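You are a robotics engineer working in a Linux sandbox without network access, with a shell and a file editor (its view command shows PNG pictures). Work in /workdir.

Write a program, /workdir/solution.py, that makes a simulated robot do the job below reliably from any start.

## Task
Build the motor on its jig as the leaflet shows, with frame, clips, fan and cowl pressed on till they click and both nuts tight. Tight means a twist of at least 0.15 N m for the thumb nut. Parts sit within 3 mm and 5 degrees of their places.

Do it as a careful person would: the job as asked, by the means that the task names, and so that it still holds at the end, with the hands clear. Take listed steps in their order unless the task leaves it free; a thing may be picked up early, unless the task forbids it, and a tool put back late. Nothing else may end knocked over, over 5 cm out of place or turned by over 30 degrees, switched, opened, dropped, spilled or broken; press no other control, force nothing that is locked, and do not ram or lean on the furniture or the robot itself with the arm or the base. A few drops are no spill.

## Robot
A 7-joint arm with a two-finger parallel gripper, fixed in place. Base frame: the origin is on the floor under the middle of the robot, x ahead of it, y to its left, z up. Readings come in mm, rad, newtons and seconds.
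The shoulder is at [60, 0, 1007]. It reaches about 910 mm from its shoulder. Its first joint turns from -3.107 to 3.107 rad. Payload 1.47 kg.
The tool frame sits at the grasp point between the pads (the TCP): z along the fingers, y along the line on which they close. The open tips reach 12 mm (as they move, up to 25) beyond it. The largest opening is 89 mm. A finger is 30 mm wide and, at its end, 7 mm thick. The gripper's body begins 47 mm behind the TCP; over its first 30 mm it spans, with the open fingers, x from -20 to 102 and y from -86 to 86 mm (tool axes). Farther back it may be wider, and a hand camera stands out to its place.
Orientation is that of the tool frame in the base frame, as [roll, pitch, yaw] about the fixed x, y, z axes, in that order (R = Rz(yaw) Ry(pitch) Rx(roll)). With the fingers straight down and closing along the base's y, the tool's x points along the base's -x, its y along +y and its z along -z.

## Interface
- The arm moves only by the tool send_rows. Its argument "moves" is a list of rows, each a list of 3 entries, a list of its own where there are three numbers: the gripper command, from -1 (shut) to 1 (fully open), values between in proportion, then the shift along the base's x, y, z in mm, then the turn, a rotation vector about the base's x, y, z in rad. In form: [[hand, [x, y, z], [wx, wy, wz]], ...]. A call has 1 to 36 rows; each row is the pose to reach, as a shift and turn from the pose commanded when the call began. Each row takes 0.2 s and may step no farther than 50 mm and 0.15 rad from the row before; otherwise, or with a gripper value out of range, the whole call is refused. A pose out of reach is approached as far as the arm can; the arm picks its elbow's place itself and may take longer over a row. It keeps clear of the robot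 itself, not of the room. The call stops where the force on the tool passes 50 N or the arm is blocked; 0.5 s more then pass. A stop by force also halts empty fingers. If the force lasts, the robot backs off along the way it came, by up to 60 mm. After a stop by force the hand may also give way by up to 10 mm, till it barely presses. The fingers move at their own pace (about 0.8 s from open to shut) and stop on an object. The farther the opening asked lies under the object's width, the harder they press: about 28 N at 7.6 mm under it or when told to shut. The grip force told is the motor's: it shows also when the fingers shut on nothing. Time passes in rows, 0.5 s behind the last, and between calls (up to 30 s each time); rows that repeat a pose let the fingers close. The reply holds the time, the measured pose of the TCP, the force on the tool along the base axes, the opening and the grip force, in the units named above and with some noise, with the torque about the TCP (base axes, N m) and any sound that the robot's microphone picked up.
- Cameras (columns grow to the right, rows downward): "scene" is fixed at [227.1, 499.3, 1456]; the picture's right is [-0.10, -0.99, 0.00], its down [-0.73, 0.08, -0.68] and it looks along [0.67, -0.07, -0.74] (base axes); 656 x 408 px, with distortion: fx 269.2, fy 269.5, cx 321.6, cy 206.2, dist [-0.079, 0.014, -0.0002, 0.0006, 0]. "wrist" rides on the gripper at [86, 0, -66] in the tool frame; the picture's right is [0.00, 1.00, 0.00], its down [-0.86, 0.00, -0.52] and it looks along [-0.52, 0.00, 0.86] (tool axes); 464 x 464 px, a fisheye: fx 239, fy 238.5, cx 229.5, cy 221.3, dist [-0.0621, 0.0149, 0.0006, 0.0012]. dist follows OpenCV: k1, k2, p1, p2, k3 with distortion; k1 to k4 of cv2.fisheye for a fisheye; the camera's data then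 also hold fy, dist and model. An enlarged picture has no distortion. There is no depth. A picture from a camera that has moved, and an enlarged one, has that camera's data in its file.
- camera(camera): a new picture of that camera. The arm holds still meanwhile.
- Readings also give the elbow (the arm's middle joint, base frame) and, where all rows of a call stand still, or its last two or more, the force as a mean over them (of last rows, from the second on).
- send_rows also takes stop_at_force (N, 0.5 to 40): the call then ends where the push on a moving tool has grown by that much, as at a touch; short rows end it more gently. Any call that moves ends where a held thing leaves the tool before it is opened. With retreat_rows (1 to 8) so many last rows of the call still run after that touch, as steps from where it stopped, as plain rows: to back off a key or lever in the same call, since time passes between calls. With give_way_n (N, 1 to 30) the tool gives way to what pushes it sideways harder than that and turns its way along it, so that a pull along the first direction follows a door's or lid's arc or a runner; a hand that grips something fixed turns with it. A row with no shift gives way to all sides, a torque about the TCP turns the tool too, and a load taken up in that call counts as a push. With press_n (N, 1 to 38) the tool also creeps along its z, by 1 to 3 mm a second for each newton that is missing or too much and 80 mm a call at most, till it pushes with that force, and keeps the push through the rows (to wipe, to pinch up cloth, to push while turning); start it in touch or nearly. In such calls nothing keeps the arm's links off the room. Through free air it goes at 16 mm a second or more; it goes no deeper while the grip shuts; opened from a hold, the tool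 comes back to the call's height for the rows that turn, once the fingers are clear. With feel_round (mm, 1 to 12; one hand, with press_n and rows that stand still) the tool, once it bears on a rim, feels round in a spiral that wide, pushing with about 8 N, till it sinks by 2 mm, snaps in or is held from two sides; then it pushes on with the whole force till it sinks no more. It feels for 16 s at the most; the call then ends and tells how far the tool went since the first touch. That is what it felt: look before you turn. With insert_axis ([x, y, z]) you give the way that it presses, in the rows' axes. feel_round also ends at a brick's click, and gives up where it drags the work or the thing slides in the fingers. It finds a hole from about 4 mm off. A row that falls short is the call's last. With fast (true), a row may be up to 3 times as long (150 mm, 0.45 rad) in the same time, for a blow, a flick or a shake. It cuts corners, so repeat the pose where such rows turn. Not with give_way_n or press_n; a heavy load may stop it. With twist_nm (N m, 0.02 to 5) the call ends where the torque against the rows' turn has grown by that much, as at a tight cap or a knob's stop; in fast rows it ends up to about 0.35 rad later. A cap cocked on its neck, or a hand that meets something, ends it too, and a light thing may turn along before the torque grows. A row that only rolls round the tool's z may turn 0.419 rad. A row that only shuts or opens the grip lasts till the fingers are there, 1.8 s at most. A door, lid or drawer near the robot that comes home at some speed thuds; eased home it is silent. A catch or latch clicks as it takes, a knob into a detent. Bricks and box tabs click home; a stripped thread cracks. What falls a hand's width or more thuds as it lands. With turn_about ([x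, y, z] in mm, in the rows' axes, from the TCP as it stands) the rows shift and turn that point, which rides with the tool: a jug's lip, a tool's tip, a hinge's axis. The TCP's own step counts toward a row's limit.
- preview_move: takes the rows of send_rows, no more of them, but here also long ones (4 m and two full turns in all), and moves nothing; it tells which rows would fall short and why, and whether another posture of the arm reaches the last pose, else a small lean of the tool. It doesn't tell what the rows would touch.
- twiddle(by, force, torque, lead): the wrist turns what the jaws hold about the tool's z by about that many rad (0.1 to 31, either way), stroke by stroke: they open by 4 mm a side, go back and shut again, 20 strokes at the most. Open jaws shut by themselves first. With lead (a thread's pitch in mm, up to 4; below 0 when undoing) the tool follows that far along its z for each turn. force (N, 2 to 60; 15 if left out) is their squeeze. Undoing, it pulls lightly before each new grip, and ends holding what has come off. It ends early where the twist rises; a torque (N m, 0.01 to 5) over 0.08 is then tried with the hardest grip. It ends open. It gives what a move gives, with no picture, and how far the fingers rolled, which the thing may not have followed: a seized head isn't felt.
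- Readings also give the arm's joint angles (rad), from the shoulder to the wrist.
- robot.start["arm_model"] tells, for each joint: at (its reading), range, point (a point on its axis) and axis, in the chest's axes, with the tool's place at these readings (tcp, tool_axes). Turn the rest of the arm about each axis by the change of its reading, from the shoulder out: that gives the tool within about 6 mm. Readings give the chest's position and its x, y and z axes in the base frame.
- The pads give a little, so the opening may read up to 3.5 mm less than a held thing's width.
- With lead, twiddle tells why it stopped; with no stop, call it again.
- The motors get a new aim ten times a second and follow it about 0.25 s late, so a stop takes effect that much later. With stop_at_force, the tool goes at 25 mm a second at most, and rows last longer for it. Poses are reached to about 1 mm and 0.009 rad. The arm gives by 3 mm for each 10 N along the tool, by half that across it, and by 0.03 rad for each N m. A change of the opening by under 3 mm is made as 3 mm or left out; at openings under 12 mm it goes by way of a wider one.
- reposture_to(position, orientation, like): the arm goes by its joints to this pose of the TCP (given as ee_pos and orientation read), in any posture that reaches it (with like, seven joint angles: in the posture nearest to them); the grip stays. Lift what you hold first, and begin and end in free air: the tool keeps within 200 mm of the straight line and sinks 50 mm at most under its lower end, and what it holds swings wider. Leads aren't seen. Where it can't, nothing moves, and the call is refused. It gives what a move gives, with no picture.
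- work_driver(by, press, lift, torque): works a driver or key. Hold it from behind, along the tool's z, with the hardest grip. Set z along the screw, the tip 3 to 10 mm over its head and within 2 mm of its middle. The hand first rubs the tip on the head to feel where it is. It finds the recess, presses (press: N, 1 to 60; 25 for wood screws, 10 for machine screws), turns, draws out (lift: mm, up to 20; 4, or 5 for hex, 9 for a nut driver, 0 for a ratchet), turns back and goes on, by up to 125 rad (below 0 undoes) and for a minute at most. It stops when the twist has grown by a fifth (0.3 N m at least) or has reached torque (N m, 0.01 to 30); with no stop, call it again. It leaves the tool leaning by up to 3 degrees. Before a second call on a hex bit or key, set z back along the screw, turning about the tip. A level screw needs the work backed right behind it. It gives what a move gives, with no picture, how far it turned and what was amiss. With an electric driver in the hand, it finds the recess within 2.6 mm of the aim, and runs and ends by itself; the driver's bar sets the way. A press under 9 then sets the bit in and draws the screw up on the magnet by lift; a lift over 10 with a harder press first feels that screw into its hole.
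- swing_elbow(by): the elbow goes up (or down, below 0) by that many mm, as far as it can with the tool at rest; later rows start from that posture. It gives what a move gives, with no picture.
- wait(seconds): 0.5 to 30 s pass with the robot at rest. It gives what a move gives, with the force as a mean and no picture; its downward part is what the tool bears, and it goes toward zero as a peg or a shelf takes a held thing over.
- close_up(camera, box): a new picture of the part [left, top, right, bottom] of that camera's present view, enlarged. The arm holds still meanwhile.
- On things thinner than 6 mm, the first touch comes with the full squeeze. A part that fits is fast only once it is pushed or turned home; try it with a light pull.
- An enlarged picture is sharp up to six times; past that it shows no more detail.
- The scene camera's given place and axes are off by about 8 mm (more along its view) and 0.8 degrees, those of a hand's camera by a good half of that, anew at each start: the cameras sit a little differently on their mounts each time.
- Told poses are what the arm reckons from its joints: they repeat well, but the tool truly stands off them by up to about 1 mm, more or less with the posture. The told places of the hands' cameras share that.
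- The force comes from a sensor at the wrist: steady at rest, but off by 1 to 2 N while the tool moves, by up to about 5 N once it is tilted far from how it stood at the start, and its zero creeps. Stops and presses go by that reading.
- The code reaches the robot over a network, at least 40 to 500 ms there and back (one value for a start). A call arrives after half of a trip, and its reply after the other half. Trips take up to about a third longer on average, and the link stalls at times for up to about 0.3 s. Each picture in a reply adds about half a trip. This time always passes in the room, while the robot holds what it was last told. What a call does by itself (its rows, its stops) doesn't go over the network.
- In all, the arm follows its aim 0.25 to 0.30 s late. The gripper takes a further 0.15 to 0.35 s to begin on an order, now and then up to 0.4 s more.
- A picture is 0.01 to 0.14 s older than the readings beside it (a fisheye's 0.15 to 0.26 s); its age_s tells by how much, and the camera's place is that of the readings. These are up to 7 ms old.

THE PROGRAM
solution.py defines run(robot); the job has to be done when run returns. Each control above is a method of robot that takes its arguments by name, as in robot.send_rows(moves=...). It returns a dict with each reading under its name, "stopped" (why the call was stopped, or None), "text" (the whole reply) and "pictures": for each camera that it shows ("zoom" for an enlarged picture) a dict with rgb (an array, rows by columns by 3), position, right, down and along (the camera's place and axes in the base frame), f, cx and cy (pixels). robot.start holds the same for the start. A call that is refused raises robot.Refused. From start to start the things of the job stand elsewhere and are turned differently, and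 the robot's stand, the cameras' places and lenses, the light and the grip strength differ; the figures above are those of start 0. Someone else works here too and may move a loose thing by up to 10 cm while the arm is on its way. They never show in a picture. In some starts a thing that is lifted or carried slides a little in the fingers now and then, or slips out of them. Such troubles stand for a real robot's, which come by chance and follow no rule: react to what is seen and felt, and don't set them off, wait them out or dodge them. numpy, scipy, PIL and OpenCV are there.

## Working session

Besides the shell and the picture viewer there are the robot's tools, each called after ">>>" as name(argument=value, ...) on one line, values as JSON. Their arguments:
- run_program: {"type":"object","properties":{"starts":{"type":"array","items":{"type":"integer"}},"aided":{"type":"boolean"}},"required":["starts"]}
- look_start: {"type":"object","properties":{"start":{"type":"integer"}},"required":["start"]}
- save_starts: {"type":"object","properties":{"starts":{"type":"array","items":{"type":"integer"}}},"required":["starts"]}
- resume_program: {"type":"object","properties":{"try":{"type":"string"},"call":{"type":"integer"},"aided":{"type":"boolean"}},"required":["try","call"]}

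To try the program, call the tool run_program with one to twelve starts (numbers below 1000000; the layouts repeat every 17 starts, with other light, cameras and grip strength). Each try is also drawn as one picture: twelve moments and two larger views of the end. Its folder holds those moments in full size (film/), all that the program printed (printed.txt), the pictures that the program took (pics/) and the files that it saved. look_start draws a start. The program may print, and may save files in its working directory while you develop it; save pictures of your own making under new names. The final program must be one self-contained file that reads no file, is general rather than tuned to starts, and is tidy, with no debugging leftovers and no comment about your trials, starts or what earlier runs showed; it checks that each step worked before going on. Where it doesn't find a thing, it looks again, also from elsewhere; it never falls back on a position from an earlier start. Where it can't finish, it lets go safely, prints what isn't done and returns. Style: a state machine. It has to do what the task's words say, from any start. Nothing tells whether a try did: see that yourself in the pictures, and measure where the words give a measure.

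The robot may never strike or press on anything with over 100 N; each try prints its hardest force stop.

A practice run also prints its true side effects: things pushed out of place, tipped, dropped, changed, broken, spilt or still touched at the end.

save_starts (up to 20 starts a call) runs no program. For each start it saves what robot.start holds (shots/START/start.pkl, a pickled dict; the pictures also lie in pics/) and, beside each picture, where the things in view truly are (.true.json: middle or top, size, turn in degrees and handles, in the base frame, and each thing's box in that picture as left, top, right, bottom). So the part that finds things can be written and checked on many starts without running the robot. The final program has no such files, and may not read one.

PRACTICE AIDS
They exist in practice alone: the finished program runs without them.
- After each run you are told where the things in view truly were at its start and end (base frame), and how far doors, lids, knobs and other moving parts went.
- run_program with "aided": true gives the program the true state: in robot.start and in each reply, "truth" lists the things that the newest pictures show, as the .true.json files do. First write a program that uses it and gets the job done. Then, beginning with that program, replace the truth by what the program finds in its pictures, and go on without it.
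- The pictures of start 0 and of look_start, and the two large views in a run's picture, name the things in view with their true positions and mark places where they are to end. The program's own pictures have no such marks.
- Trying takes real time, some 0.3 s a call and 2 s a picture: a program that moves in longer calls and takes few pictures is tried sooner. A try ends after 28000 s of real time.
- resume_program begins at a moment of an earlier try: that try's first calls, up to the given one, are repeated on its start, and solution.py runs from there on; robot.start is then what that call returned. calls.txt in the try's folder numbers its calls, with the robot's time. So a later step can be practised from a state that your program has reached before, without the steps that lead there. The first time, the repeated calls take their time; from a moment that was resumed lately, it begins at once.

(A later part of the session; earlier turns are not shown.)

```bash
cd /workdir; ls; wc -l src/* dev/*.py dev/*.sh; cat src/a_geom.py src/b_shapes.py
```

```text
__pycache__
dev
pics
runs
shots
solution.py
src
start0
    83 src/a_geom.py
   279 src/b_shapes.py
   319 src/c_vision.py
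   181 src/d_hand.py
    50 src/e_steps.py
   309 src/f_job.py
    29 dev/c1.py
    20 dev/c2.py
    28 dev/c3.py
    23 dev/c4.py
    24 dev/e1.py
    10 dev/ed.py
    28 dev/kin.py
    42 dev/lib0.py
  1221 dev/main.py
    14 dev/mont.py
    35 dev/off.py
   103 dev/t_dev.py
    30 dev/t_survey.py
    75 dev/vis0.py
    18 dev/x1.py
    26 dev/x2.py
    19 dev/x3.py
    19 dev/x4.py
     5 dev/build.sh
     3 dev/go.sh
     2 dev/lg.sh
     4 dev/ov.sh
  2999 total
"""Builds the leaflet's small motor on its jig.

The hand camera is calibrated on the jig, the bench is searched for the parts, and a state machine
takes each part through find, pick, carry, fit and check. Parts are located by fitting their edges
to close-ups. Lengths are in mm and angles in rad; poses are 4 x 4 matrices in the base frame.
"""
from dataclasses import dataclass
from functools import cached_property
from itertools import product

import cv2
import numpy as np
from scipy.optimize import least_squares
from scipy.spatial.transform import Rotation

PI = np.pi
DEG = PI / 180


class Trouble(Exception):
    """Something did not go as it should; the message says what."""


# ------------------------------------------------------------------------------------------ poses

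def pose(position=(0, 0, 0), yaw=0.0, lean=(0, 0, 0)):
    """The pose at a position, turned by the rotation vector lean and then by yaw about the vertical."""
    out = np.eye(4)
    out[:3, :3] = (Rotation.from_rotvec([0, 0, yaw]) * Rotation.from_rotvec(lean)).as_matrix()
    out[:3, 3] = position
    return out


def shift(x=0.0, y=0.0, z=0.0):
    return pose((x, y, z))


def inverse(frame):
    return np.linalg.inv(frame)


def carry(frame, points):
    """Points of a frame, in the frame that it is given in."""
    return np.asarray(points, float) @ frame[:3, :3].T + frame[:3, 3]


def turn_of(matrix):
    return Rotation.from_matrix(matrix[:3, :3]).as_rotvec()


def yaw_of(frame):
    return np.arctan2(frame[1, 0], frame[0, 0])


def tilt_of(frame):
    return np.arccos(np.clip(frame[2, 2], -1, 1))


def wrap(angle, period=2 * PI):
    return (angle + period / 2) % period - period / 2


def heading(angle):
    return np.array([np.cos(angle), np.sin(angle), 0.0])


def gap(first, second):
    """The level distance between two poses."""
    return np.linalg.norm(first[:2, 3] - second[:2, 3])


def upright(frame):
    return pose(frame[:3, 3], yaw_of(frame))


FINGERS_DOWN = np.diag([1.0, -1.0, -1.0, 1.0])


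def tool_pose(position, yaw, tilt=0.0):
    """The tool with its camera's side towards yaw; with tilt the fingers point that way as well."""
    return pose(position, yaw, (0, -tilt, 0)) @ FINGERS_DOWN


# ----------------------------------------------------------------------------------------- shapes
# An outline is a function that gives the signed distance from it, below zero inside.

def disc(radius, x0=0.0, y0=0.0):
    return lambda x, y: np.hypot(x - x0, y - y0) - radius


def box(length, width, x0=0.0, y0=0.0):
    return lambda x, y: np.maximum(abs(x - x0) - length / 2, abs(y - y0) - width / 2)


def wedge(half_angle):
    """A sector about the y axis."""
    return lambda x, y: abs(x) * np.cos(half_angle) - y * np.sin(half_angle)


def mirrored(outline):
    return lambda x, y: outline(abs(x), abs(y))


def joined(*outlines):
    return lambda x, y: np.min([outline(x, y) for outline in outlines], axis=0)


def common(*outlines):
    return lambda x, y: np.max([outline(x, y) for outline in outlines], axis=0)


def without(outline, *holes):
    return lambda x, y: np.maximum(outline(x, y), -joined(*holes)(x, y))


def ring(outer, inner):
    return without(disc(outer), disc(inner))


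STUD = 43.0                     # from the motor's axis to each stud
FLANK = np.arcsin(18 / STUD)    # slant of a flange's flat sides


def flange(x, y):
    """The lozenge of the end shields and the brush plate."""
    x, y = abs(x), abs(y)
    along = x * np.cos(FLANK) - y * np.sin(FLANK)
    flat = x * np.sin(FLANK) + y * np.cos(FLANK) - 29
    end = np.where(along > STUD * np.cos(FLANK), np.hypot(x - STUD, y) - 11, flat)
    return np.where(along < 0, np.hypot(x, y) - 29, end)


def normals(outline, points, step=0.01):
    x, y = points.T
    slope = np.c_[outline(x + step, y) - outline(x - step, y), outline(x, y + step) - outline(x, y - step)]
    return slope / np.maximum(np.linalg.norm(slope, axis=1, keepdims=True), 1e-9)


class Prism:
    """An outline drawn out from foot to top. Its top rim, its sides and its base may show as clean edges."""

    def __init__(self, outline, foot, top, rim=True, sides=False, base=False, reach=60):
        self.outline, self.foot, self.top, self.shows_sides = outline, foot, top, sides
        self.levels = [top] * rim + [foot] * base
        self.loops = []
        if rim or sides or base:
            grid = np.arange(-reach, reach, 0.2)
            inside = (outline(*np.meshgrid(grid, grid)) < 0).astype(np.uint8)
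            for contour in cv2.findContours(inside, cv2.RETR_LIST, cv2.CHAIN_APPROX_NONE)[0]:
                points = grid[contour[:, 0]]
                for _ in range(2):
                    points = points - normals(outline, points) * outline(*points.T)[:, None]
                self.loops.append((points, normals(outline, points)))

    def rim(self):
        """Points and directions along its level edges, away from corners."""
        edges = [np.zeros((0, 6))]
        for (points, normal), height in product(self.loops, self.levels):
            smooth = (np.roll(normal, 5, 0) * np.roll(normal, -5, 0)).sum(1) > 0.6
            keep = np.flatnonzero(smooth)[::int(np.clip(len(points) / 60, 3, 12))]
            level = np.zeros(len(keep))
            edges.append(np.c_[points[keep], level + height, -normal[keep, 1], normal[keep, 0], level])
        return np.vstack(edges)

    def silhouette(self, eye):
        """Points and directions along the upright edges that bound it as seen from eye."""
        edges = [np.zeros((0, 6))]
        heights = np.arange(self.foot + 1.2, self.top - 1, 1.5)
        for points, normal in self.loops if self.shows_sides else ():
            sight = points - eye[:2]
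            facing = (normal * sight).sum(1) < 0
            for index in np.flatnonzero(facing != np.roll(facing, 1)):
                edges.append(np.array([[*points[index], z, 0, 0, 1] for z in heights]).reshape(-1, 6))
        return np.vstack(edges)


class Shape:
    """A thing's prisms. The one with index face is its most telling top face, and paint is that face's colour.

    It looks the same after a turn by period (0 for a round thing).
    """

    def __init__(self, name, prisms, paint=None, period=0.0, face=0):
        self.name, self.prisms, self.paint, self.period = name, prisms, paint, period
        self.face = prisms[face]
        self.height = max(prism.top for prism in prisms)
        self.rims = np.vstack([prism.rim() for prism in prisms])
        self.radius = max([np.linalg.norm(points, axis=1).max() for p in prisms for points, _ in p.loops] or [0])

    def holds(self, points, margin=0.0):
        """Which of the points (in its own frame) lie inside it, grown by the margin."""
        inside = np.zeros(points.shape[:-1], bool)
        for prism in self.prisms:
            level = (points[..., 2] > prism.foot - margin) & (points[..., 2] < prism.top + margin)
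            inside[level] |= prism.outline(points[level][:, 0], points[level][:, 1]) < margin
        return inside

    def hides(self, points, eye):
        """Which of the points it hides from the eye, all in its own frame."""
        rays = eye - points
        start = 0.8 / np.linalg.norm(rays, axis=1)
        hidden = np.zeros(len(points), bool)
        for prism in self.prisms:
            ends = (np.array([[prism.foot + 0.15], [prism.top - 0.15]]) - points[:, 2]) / (rays[:, 2] + 1e-9)
            low, high = np.maximum(ends.min(0), start), np.minimum(ends.max(0), 1.0)
            shares = np.linspace(low, high, int(np.clip(prism.top - prism.foot, 3, 40)))
            x, y = (points[:, :2] + shares[..., None] * rays[:, :2]).transpose(2, 0, 1)
            hidden |= (high > low) & (prism.outline(x, y) < -0.15).any(0)
        return hidden

    @cached_property
    def middle(self):
        spots = self.spots(-np.inf, 0)
        return (spots.min(0) + spots.max(0)) / 2

    @cached_property
    def cloud(self):
        """Points all over the tops of its prisms."""
        x, y = (axis.ravel() for axis in np.meshgrid(*[np.arange(-81, 82, 3.0)] * 2))
        return np.vstack([np.c_[x, y, 0 * x + prism.top][prism.outline(x, y) < 1] for prism in self.prisms])

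    def edges(self, eye):
        return np.vstack([self.rims] + [prism.silhouette(eye) for prism in self.prisms])

    def spots(self, low, high):
        """Points on the plane of its face whose distance from the face's outline lies between low and high."""
        grid = np.linspace(-1, 1, 48) * (self.radius + max(high, 0))
        x, y = (axis.ravel() for axis in np.meshgrid(grid, grid))
        distance = self.face.outline(x, y)
        keep = (distance > low) & (distance < high)
        return np.c_[x[keep], y[keep], np.full(keep.sum(), self.face.top)]


@dataclass
class Paint:
    """A colour: the logarithms of red and of blue over green, and the range of brightness beside the bench's."""
    red: float
    blue: float
    spread: float
    darkest: float = 0.0
    lightest: float = 9.0


METAL = Paint(0.0, -0.01, 0.08, darkest=0.85)
PLASTIC = Paint(0.0, -0.01, 0.09)
BLACK = Paint(0.02, 0.01, 0.09, lightest=0.85)
BLUE = Paint(-0.31, 0.34, 0.17)
ORANGE = Paint(0.54, -0.52, 0.17)
COPPER = Paint(0.34, -0.36, 0.17)
BRASS = Paint(0.23, -0.7, 0.18)
BROWN = Paint(0.33, -0.17, 0.11)
RED = Paint(0.55, -0.07, 0.2)

STUD_HOLES = mirrored(disc(3.5, STUD))
LUGS = joined(disc(29), mirrored(disc(10, STUD)), box(2 * STUD, 16))

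JIG = Shape("jig", [
    Prism(box(155.4, 103.6), -34, -24.8, reach=85),
    Prism(joined(ring(25.9, 9), mirrored(disc(7.8, STUD))), -25, -0.8),
    Prism(mirrored(disc(3, 33.7, 21.2)), -25, 10, rim=False)], BLACK, PI)
DRIVE_SHIELD = Shape("drive end shield", [
    Prism(without(flange, disc(6.5)), 0, 7.5, rim=False),
    Prism(without(flange, disc(13.2)), 7.5, 9.8, rim=False),
    Prism(flange, 9.7, 9.8),
    Prism(ring(24.1, 14.15), 9.8, 13.9),
    Prism(mirrored(disc(3, STUD)), 9.8, 24, rim=False)], METAL, PI, face=2)
FAN_SHIELD = Shape("fan end shield", [
    Prism(without(flange, disc(6.5), STUD_HOLES), 0, 11.9),
    Prism(ring(25.7, 23.6), 11.9, 15.7)], METAL, PI)
BEARING = Shape("bearing", [
    Prism(ring(10.7, 7.41), 7.9, 8),
    Prism(ring(13, 5.2), 0, 7.9, rim=False, sides=True)], RED)
FRAME = Shape("frame", [
    Prism(without(LUGS, disc(24.95)), 52, 59.6),
    Prism(ring(29, 25), 0, 52, rim=False, sides=True),
    Prism(mirrored(without(disc(10, STUD), disc(3.35, STUD))), 0, 7.8),
    Prism(mirrored(disc(3, STUD)), 59.6, 110, rim=False, sides=True)], BLUE, PI)
MAGNET = Shape("magnet", [
    Prism(common(ring(24.4, 18.7), wedge(54.6 * DEG)), 0, 54, sides=True, base=True)], BLACK, 2 * PI)
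ARMATURE = Shape("armature", [
    Prism(disc(17.5), 40, 78, sides=True),
    Prism(ring(14.3, 7), 78, 80, rim=False),
    Prism(disc(13), 78, 87, rim=False),
    Prism(disc(10), 87, 106.5, sides=True),
    Prism(disc(6.5), 106.5, 114, rim=False, sides=True),
    Prism(disc(4.9), 114, 127, rim=False, sides=True),
    Prism(disc(3.9), 127, 146, rim=False, sides=True),
    Prism(disc(5), 0, 40, rim=False)], COPPER, face=1)
BRUSH_PLATE = Shape("brush plate", [
    Prism(without(flange, disc(11), STUD_HOLES), 0, 6),
    Prism(mirrored(without(box(14, 14.6, 0, 20.3), box(10.8, 16, 0, 18))), 6, 11, rim=False)], BROWN, PI)
BRUSH = Shape("brush", [Prism(box(9.9, 14.9), 0, 13.7, sides=True, base=True)], BLACK, PI)
CLIP = Shape("clip", [
    Prism(box(18.9, 12.9), 14.6, 16.8),
    Prism(mirrored(box(2.1, 12.9, 8.4)), 0, 14.6, rim=False, sides=True)], ORANGE, PI)
SLEEVE = Shape("sleeve", [Prism(ring(7.47, 4.24), 0, 20)], METAL)
NUT = Shape("thumb nut", [
    Prism(ring(10.75, 3.33), 14, 15),
    Prism(ring(11.4, 3.33), 0, 14, rim=False)], BRASS)
FAN = Shape("fan", [
    Prism(ring(22.46, 20.89), 0, 13.9),
    Prism(ring(8, 4.13), 0, 14.9),
    Prism(ring(22.4, 4.2), 0, 13.4, rim=False)], PLASTIC, face=2)
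COWL = Shape("cowl", [
    Prism(ring(28.8, 26.14), 0, 24),
    Prism(disc(28.7), 22, 23.9, rim=False)], BLACK, face=1)

STORED = {BEARING: 18.0, BRUSH_PLATE: 18.0, ARMATURE: 8.0}      # how high their pegs and stand hold these over the bench


def tip_reach(width):
    """How far the finger tips stand beyond the TCP at an opening; the fingers swing on 55 mm links."""
    return np.sqrt(55 ** 2 - (width / 2 - 9) ** 2) - 29.8


def fingers(width):
    """The fingers as a shape in the tool's frame, a little oversize."""
    tip, inner = tip_reach(width), width / 2
    return Shape("fingers", [
        Prism(mirrored(box(31, 9, 0, inner + 3.7)), tip - 12, tip + 0.5, rim=False),
        Prism(mirrored(box(32, 15, 0, inner + 6.7)), tip - 30, tip - 12, rim=False),
        Prism(mirrored(box(36, 31, 0, inner + 14.5)), tip - 48, tip - 30, rim=False),
        Prism(mirrored(box(42, 46, 0, inner + 22)), -47, tip - 48, rim=False),
        Prism(box(44, 172), -150, -45, rim=False)])


CAMERA_AND_WRIST = [Prism(box(104, 70, 52), -150, -45, rim=False), Prism(box(180, 110, 15), -300, -85, rim=False)]


def clearance(tool, width, points):
    """How near the hand comes to the points on its way down to a pose."""
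    x, y, z = carry(inverse(tool), points).T
    return min(np.maximum(prism.outline(x, y), z - prism.top).min()
               for prism in fingers(width).prisms + CAMERA_AND_WRIST)


@dataclass(eq=False)
class Thing:
    """A shape somewhere, and how well the pictures bear that out (0 to 1)."""
    shape: Shape
    pose: np.ndarray
    score: float = 1.0

    @property
    def middle(self):
        """The middle of its face."""
        return carry(self.pose, self.shape.middle)

    @property
    def cloud(self):
        return carry(self.pose, self.shape.cloud)

    @property
    def bounds(self):
        """Points that a picture of it should take in."""
        rims = self.shape.rims[:, :3]
        return carry(self.pose, np.vstack([rims, rims * [1, 1, 0]]))

    def holds(self, points, margin=0.0):
        return self.shape.holds(carry(inverse(self.pose), points), margin)
```

```bash
cd /workdir; cat src/c_vision.py
```

```text
# ----------------------------------------------------------------------------------------- vision

class View:
    """A picture of the hand camera, with the camera's pose corrected by the calibration."""

    def __init__(self, picture, tool, width):
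        self.picture, self.tool, self.width = picture, tool, width
        self.image = cv2.GaussianBlur(picture["rgb"].astype(np.float32), (0, 0), 0.7)
        axes = np.array([picture["right"], picture["down"], picture["along"]]).T
        self.told = pose(picture["position"], lean=turn_of(axes))
        self.camera = self.told

    def correct(self, mount, bias):
        self.camera = shift(*-bias) @ self.told @ mount
        return self

    @property
    def eye(self):
        return self.camera[:3, 3]

    def project(self, points):
        return lens(self.picture, (points - self.eye) @ self.camera[:3, :3])

    def inside(self, pixels, border=3):
        size = np.array(self.image.shape[1::-1])
        return ((pixels > border) & (pixels < size - 1 - border)).all(-1)

    def sample(self, pixels):
        """The colours at a table of pixels."""
        grid = pixels.astype(np.float32)
        return cv2.remap(self.image, grid[..., 0], grid[..., 1], cv2.INTER_CUBIC, borderMode=cv2.BORDER_REPLICATE)

    def visible(self, points, screens):
        """Which points are in the picture and hidden neither by the fingers nor by the things in screens."""
        free = self.inside(self.project(points))
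        for screen in [Thing(fingers(self.width), self.tool), *screens]:
            to_screen = inverse(screen.pose)
            free[free] = ~screen.shape.hides(carry(to_screen, points[free]), carry(to_screen, self.eye))
        return free

    def edges_of(self, thing, screens=()):
        """The thing's edge points, in its own frame, that should show."""
        edges = thing.shape.edges(carry(inverse(thing.pose), self.eye))
        return edges[self.visible(carry(thing.pose, edges[:, :3]), [thing, *screens])]

    def scale(self, point):
        """Pixels per mm at a point."""
        return self.picture["f"] / ((point - self.eye) @ self.camera[:3, 2])

    def trace(self, frame, edges, reach):
        """Looks across each edge point for the picture's edge: its pixel, the direction across, and if one is there."""
        points = carry(frame, edges[:, :3])
        pixels = self.project(points)
        along = self.project(points + 0.1 * edges[:, 3:] @ frame[:3, :3].T) - pixels
        along /= np.maximum(np.linalg.norm(along, axis=1, keepdims=True), 1e-9)
        across = np.c_[along[:, 1], -along[:, 0]]
        steps = np.arange(-reach - 1, reach + 1.01, 0.5)
        line = pixels[:, None] + steps[:, None] * across[:, None]
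        profile = np.mean([self.sample(line + side * along[:, None]) for side in (-2, -1, 0, 1, 2)], axis=0)
        slope = np.linalg.norm(profile[:, 2:] - profile[:, :-2], axis=2)
        before, here, after, steps = slope[:, :-2], slope[:, 1:-1], slope[:, 2:], steps[2:-2]
        merit = ((here >= before) & (here >= after)) * np.sqrt(here) * np.exp(-0.5 * (steps / (0.8 * reach)) ** 2)
        pick = np.arange(len(edges)), merit.argmax(1)
        bend = np.minimum(before[pick] - 2 * here[pick] + after[pick], -1e-6)
        offset = steps[pick[1]] + np.clip(0.25 * (before[pick] - after[pick]) / bend, -0.5, 0.5)
        return pixels + offset[:, None] * across, across, (merit[pick] > 0) & (here[pick] > 2.5)

    def misfit(self, frame, edges, trace):
        """How many pixels each traced edge lies from where the frame puts it."""
        pixels, across, found = trace
        return ((self.project(carry(frame, edges[:, :3])) - pixels) * across).sum(1)[found]

    def colour(self, points, screens=()):
        """The median colour at those of the points that show, or None."""
        points = points[self.visible(points, screens)] if len(points) else points
        return np.median(self.sample(self.project(points)[None])[0], axis=0) if len(points) > 3 else None


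def lens(picture, points):
    """The pixels of points given in the camera's own axes."""
    flat, depth = points[..., :2], points[..., 2:]
    if picture.get("model") == "fisheye":
        radius = np.maximum(np.linalg.norm(flat, axis=-1, keepdims=True), 1e-9)
        angle = np.arctan2(radius, depth)
        flat = flat / radius * angle * np.polyval([*picture["dist"][::-1], 1], angle ** 2)
    else:
        flat = flat / np.maximum(depth, 1e-3)
    return flat * [picture["f"], picture.get("fy", picture["f"])] + [picture["cx"], picture["cy"]]


def edge_directions(image, blur, known):
    """The cosine and sine of twice the direction across the picture's edges, fading to zero where there is none."""
    logs = np.log(cv2.GaussianBlur(image, (0, 0), blur) + 25) * np.float32(max(blur, 1.0) / 32)
    dx, dy = cv2.Scharr(logs, -1, 1, 0), cv2.Scharr(logs, -1, 0, 1)
    xx, yy, xy = (dx * dx).sum(2), (dy * dy).sum(2), (dx * dy).sum(2)
    floor = 0.02 ** 2 + 4 * np.median((xx + yy)[known]) if known.any() else 1.0
    weight = (known / (xx + yy + floor)).astype(np.float32)
    return (xx - yy) * weight, 2 * xy * weight


def tint_of(colours):
    """The logarithms of red and of blue over green."""
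    logs = np.log(np.maximum(colours, 0) + 2)
    return logs[..., ::2] - logs[..., 1:2]


def closeness(tints, tint, spread):
    return np.exp(-(((tints - tint) ** 2).sum(-1) / (1.3 * spread) ** 2) ** 2).astype(np.float32)


@dataclass
class Palette:
    """The tints that the camera gives to the jig's neutral grey and to the bench."""
    grey: np.ndarray
    bench: np.ndarray


class Plan:
    """A picture redrawn on a square of a plane (the frame's x and y), as maps of edge directions and colours."""

    def __init__(self, view, frame, half, cell, palette=None):
        self.view, self.frame, self.cell, self.palette = view, frame, cell, palette
        self.count = int(half / cell)
        grid = np.arange(-self.count, self.count + 1) * cell
        x, y = np.meshgrid(grid, grid)
        pixels = view.project(carry(frame, np.stack([x, y, 0 * x], -1)))
        fineness = view.scale(frame[:3, 3]) * cell
        image = cv2.GaussianBlur(view.image, (0, 0), max(0.5 * fineness, 0.3))
        image = cv2.remap(image, *pixels.astype(np.float32).transpose(2, 0, 1), cv2.INTER_LINEAR,
                          borderMode=cv2.BORDER_REPLICATE)
        self.known = view.inside(pixels)
        self.directions = edge_directions(image, 0.7, self.known)
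        if palette:
            image = cv2.GaussianBlur(image, (0, 0), 0.7)
            self.tints, light = tint_of(image), image.mean(2)
            self.bench = closeness(self.tints, palette.bench, 0.08) * self.known
            around = [cv2.GaussianBlur(layer, (0, 0), 15 / cell) for layer in (light * self.bench, self.bench)]
            self.light = light * (around[1] + 1e-6) / (around[0] + 1e-6 * light + 1e-9)

    def painted(self, paint):
        """Where the plan has that colour, 0 to 1."""
        fit_light = np.clip(np.minimum(self.light - paint.darkest, paint.lightest - self.light) * 5 + 1, 0, 1)
        return closeness(self.tints - self.palette.grey, [paint.red, paint.blue], paint.spread) * fit_light * self.known

    def search(self, shape, level, yaws, count=1, within=np.inf, on_bench=False):
        """The places where the shape matches best, with its foot at that level over the plane.

        Its rims have to show as edges. With a palette, its face must also have its colour, and the ground
        beside it must not (or must be bare bench).
        """
        eye = carry(inverse(self.frame), self.view.eye)
        grow = eye[2] / (eye[2] - level - shape.face.top)
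        rims = shape.rims[abs(shape.rims[:, 2] - shape.face.top) < 2.5]
        size = int((shape.radius + 6) * grow / self.cell) + 2
        x, y = np.meshgrid(*[np.arange(-size, size + 1) * self.cell / grow] * 2)
        if self.palette:
            paint = self.painted(shape.paint)
            ground = self.bench if on_bench else 1 - paint

        def mean_over(layer, kernel):
            return cv2.filter2D(layer.astype(np.float32), -1, kernel.astype(np.float32), borderType=cv2.BORDER_CONSTANT)

        best, best_yaw = np.full(self.known.shape, -1.0), np.zeros(self.known.shape)
        for yaw in yaws:
            turn = pose(yaw=yaw)[:2, :2]
            column, row = (np.round(rims[:, :2] @ turn.T * grow / self.cell).astype(int) + size).T
            double = 2 * (np.arctan2(rims[:, 4], rims[:, 3]) + yaw + PI / 2)
            match = 0
            for direction, weight in zip(self.directions, (np.cos(double), np.sin(double))):
                kernel = np.zeros(x.shape)
                np.add.at(kernel, (row, column), weight / len(rims))
                match = match + mean_over(direction, kernel)
            if self.palette:
                distance = shape.face.outline(*(np.stack([x, y], -1) @ turn).transpose(2, 0, 1))
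                face, beside = distance < -0.5, (distance > 2.5) & (distance < 6)
                colour = mean_over(paint, face / face.sum()) * mean_over(ground, beside / beside.sum())
                match = np.sqrt(np.maximum(match, 0) * np.maximum(colour, 0))
            best_yaw[match > best] = yaw
            best = np.maximum(best, match)
        rows, columns = np.indices(best.shape)
        best[np.hypot(rows - self.count, columns - self.count) * self.cell > within] = -1
        things = []
        for _ in range(count):
            row, column = np.unravel_index(best.argmax(), best.shape)
            spot = eye[:2] + ((np.array([column, row]) - self.count) * self.cell - eye[:2]) / grow
            things.append(Thing(shape, self.frame @ pose((*spot, level), best_yaw[row, column]), best[row, column]))
            best[np.hypot(rows - row, columns - column) * self.cell < max(8.0, 0.4 * shape.radius)] = -1
        return things


def yaws_of(shape, cell, span=None):
    """Turns to try for a shape on a map with such cells: all, or those within span of zero."""
    if not shape.period:
        return [0.0]
    span = shape.period / 2 if span is None else min(span, shape.period / 2)
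    count = int(np.ceil(span * shape.radius / (2.0 * cell)))
    return np.linspace(-span, span, 2 * count + 1)


def pivot_of(thing):
    return thing.pose @ shift(*thing.shape.middle)


def seek(view, thing, spans, screens=(), pivot=None, step=0.8):
    """The thing moved to where its edges match the view best, by at most spans along and about the pivot's axes."""
    pivot = pivot_of(thing) if pivot is None else pivot
    edges = view.edges_of(thing, screens)
    if len(edges) < 8:
        return Thing(thing.shape, thing.pose, 0.0)
    edges = edges[::len(edges) // 150 + 1]
    local = inverse(pivot) @ thing.pose
    points, along = carry(local, edges[:, :3]), edges[:, 3:] @ local[:3, :3].T
    scale = view.scale(pivot[:3, 3])
    step = max(step, 1 / scale)
    cosines, sines = edge_directions(view.image, max(0.7, 0.55 * step * scale), np.ones(view.image.shape[:2], bool))
    levers = [1, 1, 1] + [np.linalg.norm(np.delete(points, axis, 1), axis=1).mean() for axis in range(3)]
    grids = [np.linspace(-span, span, 2 * int(np.ceil(span * lever / step)) + 1) for span, lever in zip(spans, levers)]
    shifts = np.array(list(product(*grids[:3])))
    best = -1.0, thing.pose
    for lean in product(*grids[3:]):
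        turned = pivot @ pose(lean=lean)
        places = carry(turned, points)
        run = view.project(places + 0.1 * along @ turned[:3, :3].T) - view.project(places)
        double = 2 * np.arctan2(run[:, 1], run[:, 0]) + PI
        pixels = view.project(places + (shifts @ pivot[:3, :3].T)[:, None])
        column, row = np.clip(pixels + 0.5, 0, np.array(cosines.shape[::-1]) - 1).astype(int).transpose(2, 0, 1)
        match = (cosines[row, column] * np.cos(double) + sines[row, column] * np.sin(double)).mean(1)
        match *= 1 - 0.1 * np.linalg.norm(np.c_[shifts, np.tile(lean, (len(shifts), 1))] / np.add(spans, 1e-9), axis=1)
        if match.max() > best[0]:
            best = match.max(), pivot @ pose(shifts[match.argmax()], lean=lean) @ local
    return Thing(thing.shape, best[1], float(best[0]))


def fit(views, thing, slack, screens=(), pivot=None, reach=1.2):
    """The thing moved onto its edges in the views. slack is the doubt about its pose along and about the pivot's axes.

    The score is the share of its edges that the pictures show in their places.
    """
    shape = thing.shape
    pivot = pivot_of(thing) if pivot is None else pivot
    local, slack = inverse(pivot) @ thing.pose, np.array(slack, float)

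    def moved(change):
        return pivot @ pose(change[:3] * slack[:3], lean=change[3:] * slack[3:]) @ local

    change = np.zeros(6)
    scale = views[0].scale(pivot[:3, 3])
    widest, blur = max(3.0, reach * scale), max(0.25, 0.08 * scale)
    for pixels in np.geomspace(widest, max(2.0, 0.4 * scale), 4):
        now = Thing(shape, moved(change))
        edges = [view.edges_of(now, screens) for view in views]
        if min(map(len, edges)) < 8:
            return Thing(shape, now.pose, 0.0)
        traces = [view.trace(now.pose, points, pixels) for view, points in zip(views, edges)]

        def errors(guess):
            frame = moved(guess)
            misfits = np.concatenate([v.misfit(frame, e, t) for v, e, t in zip(views, edges, traces)])
            softened = np.sign(misfits) * np.sqrt(np.log1p((misfits / (pixels / 4)) ** 2)) * pixels / 4
            return np.r_[softened / blur * np.sqrt(15 / max(len(misfits), 15)), guess]

        change = least_squares(errors, change, method="lm", max_nfev=70, x_scale=1.0, ftol=1e-4).x
    result = moved(change)
    support = []
    for view, points in zip(views, edges):
        tolerance = max(0.8, 0.2 * scale)
        near = abs(view.misfit(result, points, view.trace(result, points, max(3.0, 2 * tolerance))))
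        support.append((near < tolerance).sum() / len(points))
    return Thing(shape, result, float(np.mean(support)))


def resting(shape, rise=1.0):
    """The doubt about a thing that stands upright at a known height."""
    return 5, 5, rise, 0.003, 0.003, 0.2 if shape.period else 1e-5


def locate(view, thing, doubt, screens=(), turn=6 * DEG, rise=0.3):
    """An upright thing as the view shows it, within doubt of where it is thought to be."""
    near = seek(view, thing, (doubt, doubt, 0, 0, 0, turn if thing.shape.period else 0), screens)
    return fit([view], near, resting(thing.shape, rise), screens)


def candidates(view, centre, half, palette, shapes):
    """Places where the view may show each of the shapes, within half of a point on the bench."""
    plans = {cell: Plan(view, pose(centre), half, cell, palette) for cell in (1.0, 2.0)}
    finds = []
    for shape in shapes:
        cell = 2.0 if shape.radius > 24 and shape.period else 1.0
        level = STORED.get(shape, 0.0)
        things = plans[cell].search(shape, level, yaws_of(shape, 1.3 * cell), count=4, on_bench=shape not in STORED)
        finds += [(thing, view) for thing in things if thing.score > 0.25]
    return finds


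def sort_out(finds, wanted, known):
    """The best of the finds: no more of a shape than wanted lists, and none in the place of another thing."""
    def clashes(thing, view, others):
        return any(other.holds(thing.middle[None], 4.0)[0] or not view.visible(thing.middle[None], [other])[0]
                   or np.linalg.norm((other.middle - thing.middle)[:2]) < 12 for other in others)

    chosen = []
    queue = [(thing.score, False, thing, view) for thing, view in finds]
    while queue:
        queue.sort(key=lambda entry: entry[0])
        merit, fitted, thing, view = queue.pop()
        if merit < 0.35:
            break
        if sum(t.shape is thing.shape for t in chosen) >= wanted.count(thing.shape):
            continue
        if clashes(thing, view, known + chosen):
            continue
        if fitted:
            chosen.append(Thing(thing.shape, thing.pose, merit))
        else:
            thing = locate(view, thing, 1 + 0.08 * thing.shape.height, turn=4 * DEG)
            queue.append((merit * np.sqrt(thing.score), True, thing, view))
    return chosen
```

```bash
cd /workdir; cat src/d_hand.py src/e_steps.py
```

```text
# ----------------------------------------------------------------------------------------- motion

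WIDEST = 89.0
SPARE_REACH = 8.0


def bearing_of(position):
    """The direction of a position from the shoulder."""
    return np.arctan2(position[1], position[0] - 60)


def wrist_turn(tool):
    """About how far the wrist is turned from its middle, where the camera faces away from the shoulder."""
    return wrap(yaw_of(tool) - bearing_of(tool[:3, 3]))


def path(start, end, stride, swing):
    """Poses from start to end in a straight line; the wrist turns the way that keeps it off its stops."""
    first = bearing_of(start[:3, 3]) + wrist_turn(start)
    turn = bearing_of(end[:3, 3]) + wrist_turn(end) - first
    level = pose(yaw=-first) @ start
    lean = turn_of(pose(yaw=-first - turn) @ end @ inverse(level))
    line = end[:3, 3] - start[:3, 3]
    count = int(np.ceil(max(np.linalg.norm(line) / stride, (abs(turn) + np.linalg.norm(lean)) / swing, 1e-6)))
    poses = []
    for share in np.arange(1, count + 1) / count:
        step = pose(yaw=first + share * turn, lean=share * lean) @ level
        step[:3, 3] = start[:3, 3] + share * line
        poses.append(step)
    return poses


class Hand:
    """The tool: where it is told to be (aim), where it is (pose), what it feels, hears and sees."""

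    def __init__(self, robot):
        self.robot, self.command, self.sounds = robot, 1.0, []
        self.read(robot.start)
        self.aim = self.pose.copy()
        self.lens = robot.start["pictures"]["wrist"]
        self.on_tool = inverse(self.pose) @ View(self.lens, self.pose, self.width).told
        self.mount, self.bias = np.eye(4), np.zeros(3)
        model = robot.start["arm_model"]
        joints = np.array(model["point"])
        self.shoulder = joints[1] + robot.start["chest position"]
        self.arm_length = np.linalg.norm(joints[3] - joints[1]) + np.linalg.norm(joints[5] - joints[3])
        wrist = (np.array(model["tcp"]) - joints[5]) @ np.array(model["tool_axes"]).T
        self.hand_length, self.wrist_offset = wrist[2], np.linalg.norm(wrist[:2])

    def read(self, reply):
        self.reply = reply
        self.pose = pose(reply["ee_pos"], lean=Rotation.from_euler("xyz", reply["orientation"]).as_rotvec())
        self.force = np.array(reply["wrist_force"])
        self.width = reply["opening"]
        self.sounds += [line for line in reply["text"].splitlines() if line.startswith("heard")]
        return reply

    @property
    def position(self):
        return self.pose[:3, 3]

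    @property
    def clicked(self):
        return any("snap" in sound or "click" in sound for sound in self.sounds)

    def rows(self, poses):
        return [[self.command, (step[:3, 3] - self.aim[:3, 3]).tolist(), turn_of(step @ inverse(self.aim)).tolist()]
                for step in poses]

    def run(self, poses, **limits):
        """Sends poses as rows. True if the arm ran through them all."""
        while poses:
            count = 1
            while count < min(len(poses), 36) and np.linalg.norm(turn_of(poses[count] @ inverse(self.aim))) < 2.8:
                count += 1
            batch, poses = poses[:count], poses[count:]
            reply = self.read(self.robot.send_rows(moves=self.rows(batch), **limits))
            self.aim = batch[-1].copy()
            if reply["stopped"] or "out of reach" in reply["text"]:
                self.aim = self.pose.copy()
                return False
        astray = inverse(self.aim) @ self.pose
        if np.linalg.norm(astray[:3, 3]) > 2.5 or np.linalg.norm(turn_of(astray)) > 0.02:
            self.aim = self.pose.copy()
        return True

    def move(self, *targets, width=None, stride=45.0, swing=0.14, rest=0, **limits):
        """Goes through the targets in straight lines and rests for some rows. True if it got there."""
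        if width is not None:
            self.command = float(np.clip(2 * width / WIDEST - 1, -1, 1))
        poses = [self.aim]
        for target in targets:
            poses += path(poses[-1], target, stride, swing)
        return self.run(poses[1:] + [poses[-1]] * rest, **limits)

    def grip(self, width):
        self.move(width=width, rest=2)

    def settle(self, target, tolerance=0.5):
        """Brings the measured pose onto the target by aiming off."""
        for _ in range(3):
            miss = target @ inverse(self.pose)
            error = target[:3, 3] - self.position
            if np.linalg.norm(error[:2]) < tolerance and np.linalg.norm(turn_of(miss)) < 0.007:
                return
            aim = pose(self.aim[:3, 3] + 0.6 * error, lean=0.6 * turn_of(miss)) @ pose(lean=turn_of(self.aim))
            self.move(shift(z=3) @ aim, aim, rest=3)

    def spare_reach(self, tool):
        """How much the arm is short of full stretch with the tool there."""
        line = carry(tool, (0, 0, -self.hand_length)) - self.shoulder
        along = line @ tool[:3, 2]
        return self.arm_length - np.hypot(along, np.linalg.norm(line - along * tool[:3, 2]) - self.wrist_offset)

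    def drawn_in(self, tool):
        """The pose, drawn towards the robot as far as the arm needs it."""
        while self.spare_reach(tool) < SPARE_REACH:
            tool = shift(*-2 * heading(bearing_of(tool[:3, 3]))) @ tool
        return tool

    def straighten(self, target):
        """Goes to the target with the elbow up and the wrist off its stops."""
        bearing = bearing_of(target[:3, 3])
        self.read(self.robot.reposture_to(
            position=target[:3, 3].tolist(), orientation=Rotation.from_matrix(target[:3, :3]).as_euler("xyz").tolist(),
            like=[bearing, 0.0, 0.0, 1.8, 0.0, 1.3, -wrist_turn(target)]))
        self.aim = self.pose.copy() if self.reply["stopped"] else target.copy()

    def eye_at(self, position, yaw, tilt=0.0):
        """The tool's pose that puts the camera at a position."""
        tool = tool_pose((0, 0, 0), yaw, tilt)
        return shift(*(position - carry(tool, self.on_tool[:3, 3]))) @ tool

    def learn_mount(self, sightings, frame):
        """Finds the camera's true place on the hand from traced edges of one thing, and returns that thing's pose."""
        views = [view for view, _, _ in sightings]
        terms = np.vstack([np.c_[view.reading[:3, :3], np.eye(3)[:, :2]] for view in views])
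        offsets = np.concatenate([view.told[:3, 3] - view.reading[:3, 3] for view in views])
        solved = np.linalg.lstsq(terms, offsets, rcond=None)[0]
        self.on_tool[:3, 3], self.bias = solved[:3], np.r_[solved[3:], 0]
        turn = pose(lean=turn_of(self.on_tool))

        def unpack(x):
            return inverse(turn) @ pose((x[0], x[1], 0), lean=x[2:5] / 200) @ turn, frame @ pose(x[5:8], x[8] / 100)

        def errors(x):
            mount, place = unpack(x)
            return np.concatenate([view.correct(mount, self.bias).misfit(place, edges, trace)
                                   for view, edges, trace in sightings])

        rough = least_squares(errors, np.zeros(9), loss="soft_l1").x
        self.mount, place = unpack(least_squares(errors, rough, loss="cauchy", f_scale=0.5).x)
        return place

    def slide_mount(self, rise):
        """Corrects the camera's place along the hand, given that things are higher by rise than it showed."""
        turn = pose(lean=turn_of(self.on_tool))
        self.mount = inverse(turn) @ shift(z=-rise) @ turn @ self.mount

    def seen(self, picture):
        view = View(picture, self.pose.copy(), self.width).correct(self.mount, self.bias)
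        view.reading = self.pose.copy()
        view.tool[:3, 3] = view.told[:3, 3] - self.bias - self.pose[:3, :3] @ self.on_tool[:3, 3]
        return view

    def look_wide(self):
        return self.seen(self.robot.camera(camera="wrist")["pictures"]["wrist"])

    def look(self, points, margin=0.0):
        """A close-up that takes in the points, with a margin around them."""
        local = carry(inverse(self.pose @ self.on_tool @ self.mount), np.atleast_2d(points))
        pixels = lens(self.lens, local)
        extra = margin * self.lens["f"] / np.linalg.norm(local, axis=1, keepdims=True)
        low, high = (pixels - extra).min(0), (pixels + extra).max(0)
        size = np.array(self.lens["rgb"].shape[1::-1])
        half = np.clip((high - low).max() / 2, size.min() / 12, size.min() / 3)
        middle = np.clip((low + high) / 2, half, size - half)
        corners = [int(round(value)) for value in (*(middle - half), *(middle + half))]
        return self.seen(self.robot.close_up(camera="wrist", box=corners)["pictures"]["zoom"])


# ------------------------------------------------------------------------------------- the leaflet

@dataclass
class Step:
    """A part, its seat in the jig's frame, and how it is handled. Heights on the part count from its foot."""
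    shape: Shape
    seat: np.ndarray
    span: float             # its width between the pads
    tips: float             # the height of the finger tips on it
    entry: float            # how far above its seat it begins to go in
    guide: Shape            # the thing to aim by
    side: float = 0.0       # where the camera stands when it goes in: 0 on the studs' line, PI / 2 behind the jig
    grip: tuple = (0, 0)    # the middle of the pads in its own x and y
    swivel: float = 0.0     # how far the fingers may be turned from square to it
    short: float = 0.0      # how far above its seat the fingers have to let go
    pusher: float = 0.0     # the opening at which the finger tips bear on its top
    clicks: bool = False

    @property
    def near(self):
        """How far above its seat it may stop and still be surely in."""
        return self.short + max(4.0 if self.clicks else 2.0, 0.12 * self.entry)

    def hold(self, turn, tilt):
        """The tool's pose in the part's frame."""
        yaw = self.side - yaw_of(self.seat) + turn
        return tool_pose((*self.grip, self.tips + 3), yaw, tilt) @ shift(z=3 - tip_reach(self.span))


def both(make):
    return [make(0.0), make(PI)]


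STEPS = [
    Step(DRIVE_SHIELD, shift(), 58, 1.5, 10, JIG),
    Step(BEARING, shift(z=8), 26, 3.8, 6.5, DRIVE_SHIELD, short=3.5),
    Step(FRAME, shift(z=10), 58, 46, 14, DRIVE_SHIELD, pusher=46, clicks=True),
    *both(lambda turn: Step(MAGNET, pose((0, 0, 14), turn), 13.2, 43, 56, FRAME, grip=(0, 17.8), short=14)),
    Step(ARMATURE, shift(z=-20), 20, 92, 90, FRAME),
    Step(BRUSH_PLATE, shift(z=70), 58, -1, 58, FRAME, swivel=20 * DEG),
    *both(lambda turn: Step(BRUSH, pose(yaw=turn) @ shift(0, 18, 76), 10, 7, 13, BRUSH_PLATE, PI / 2, (0, 8.5))),
    *both(lambda turn: Step(CLIP, pose(yaw=turn) @ shift(0, 19.5, 76), 19, 7, 14, BRUSH_PLATE, PI / 2, (0, 3), clicks=True)),
    *both(lambda turn: Step(SLEEVE, pose(yaw=turn) @ shift(STUD, 0, 76), 15, 8, 44, BRUSH_PLATE)),
    Step(BEARING, shift(z=94), 26, 1, 32, ARMATURE, PI / 2),
    Step(FAN_SHIELD, shift(z=96), 58, 1.5, 32, BRUSH_PLATE),
    *both(lambda turn: Step(NUT, pose(yaw=turn) @ shift(STUD, 0, 108), 23, 6, 12, FAN_SHIELD)),
    Step(FAN, shift(z=109), 45, 5, 19, FAN_SHIELD, pusher=12, clicks=True),
    Step(COWL, shift(z=108), 57.6, 8, 20, FAN_SHIELD, pusher=44, clicks=True)]
```

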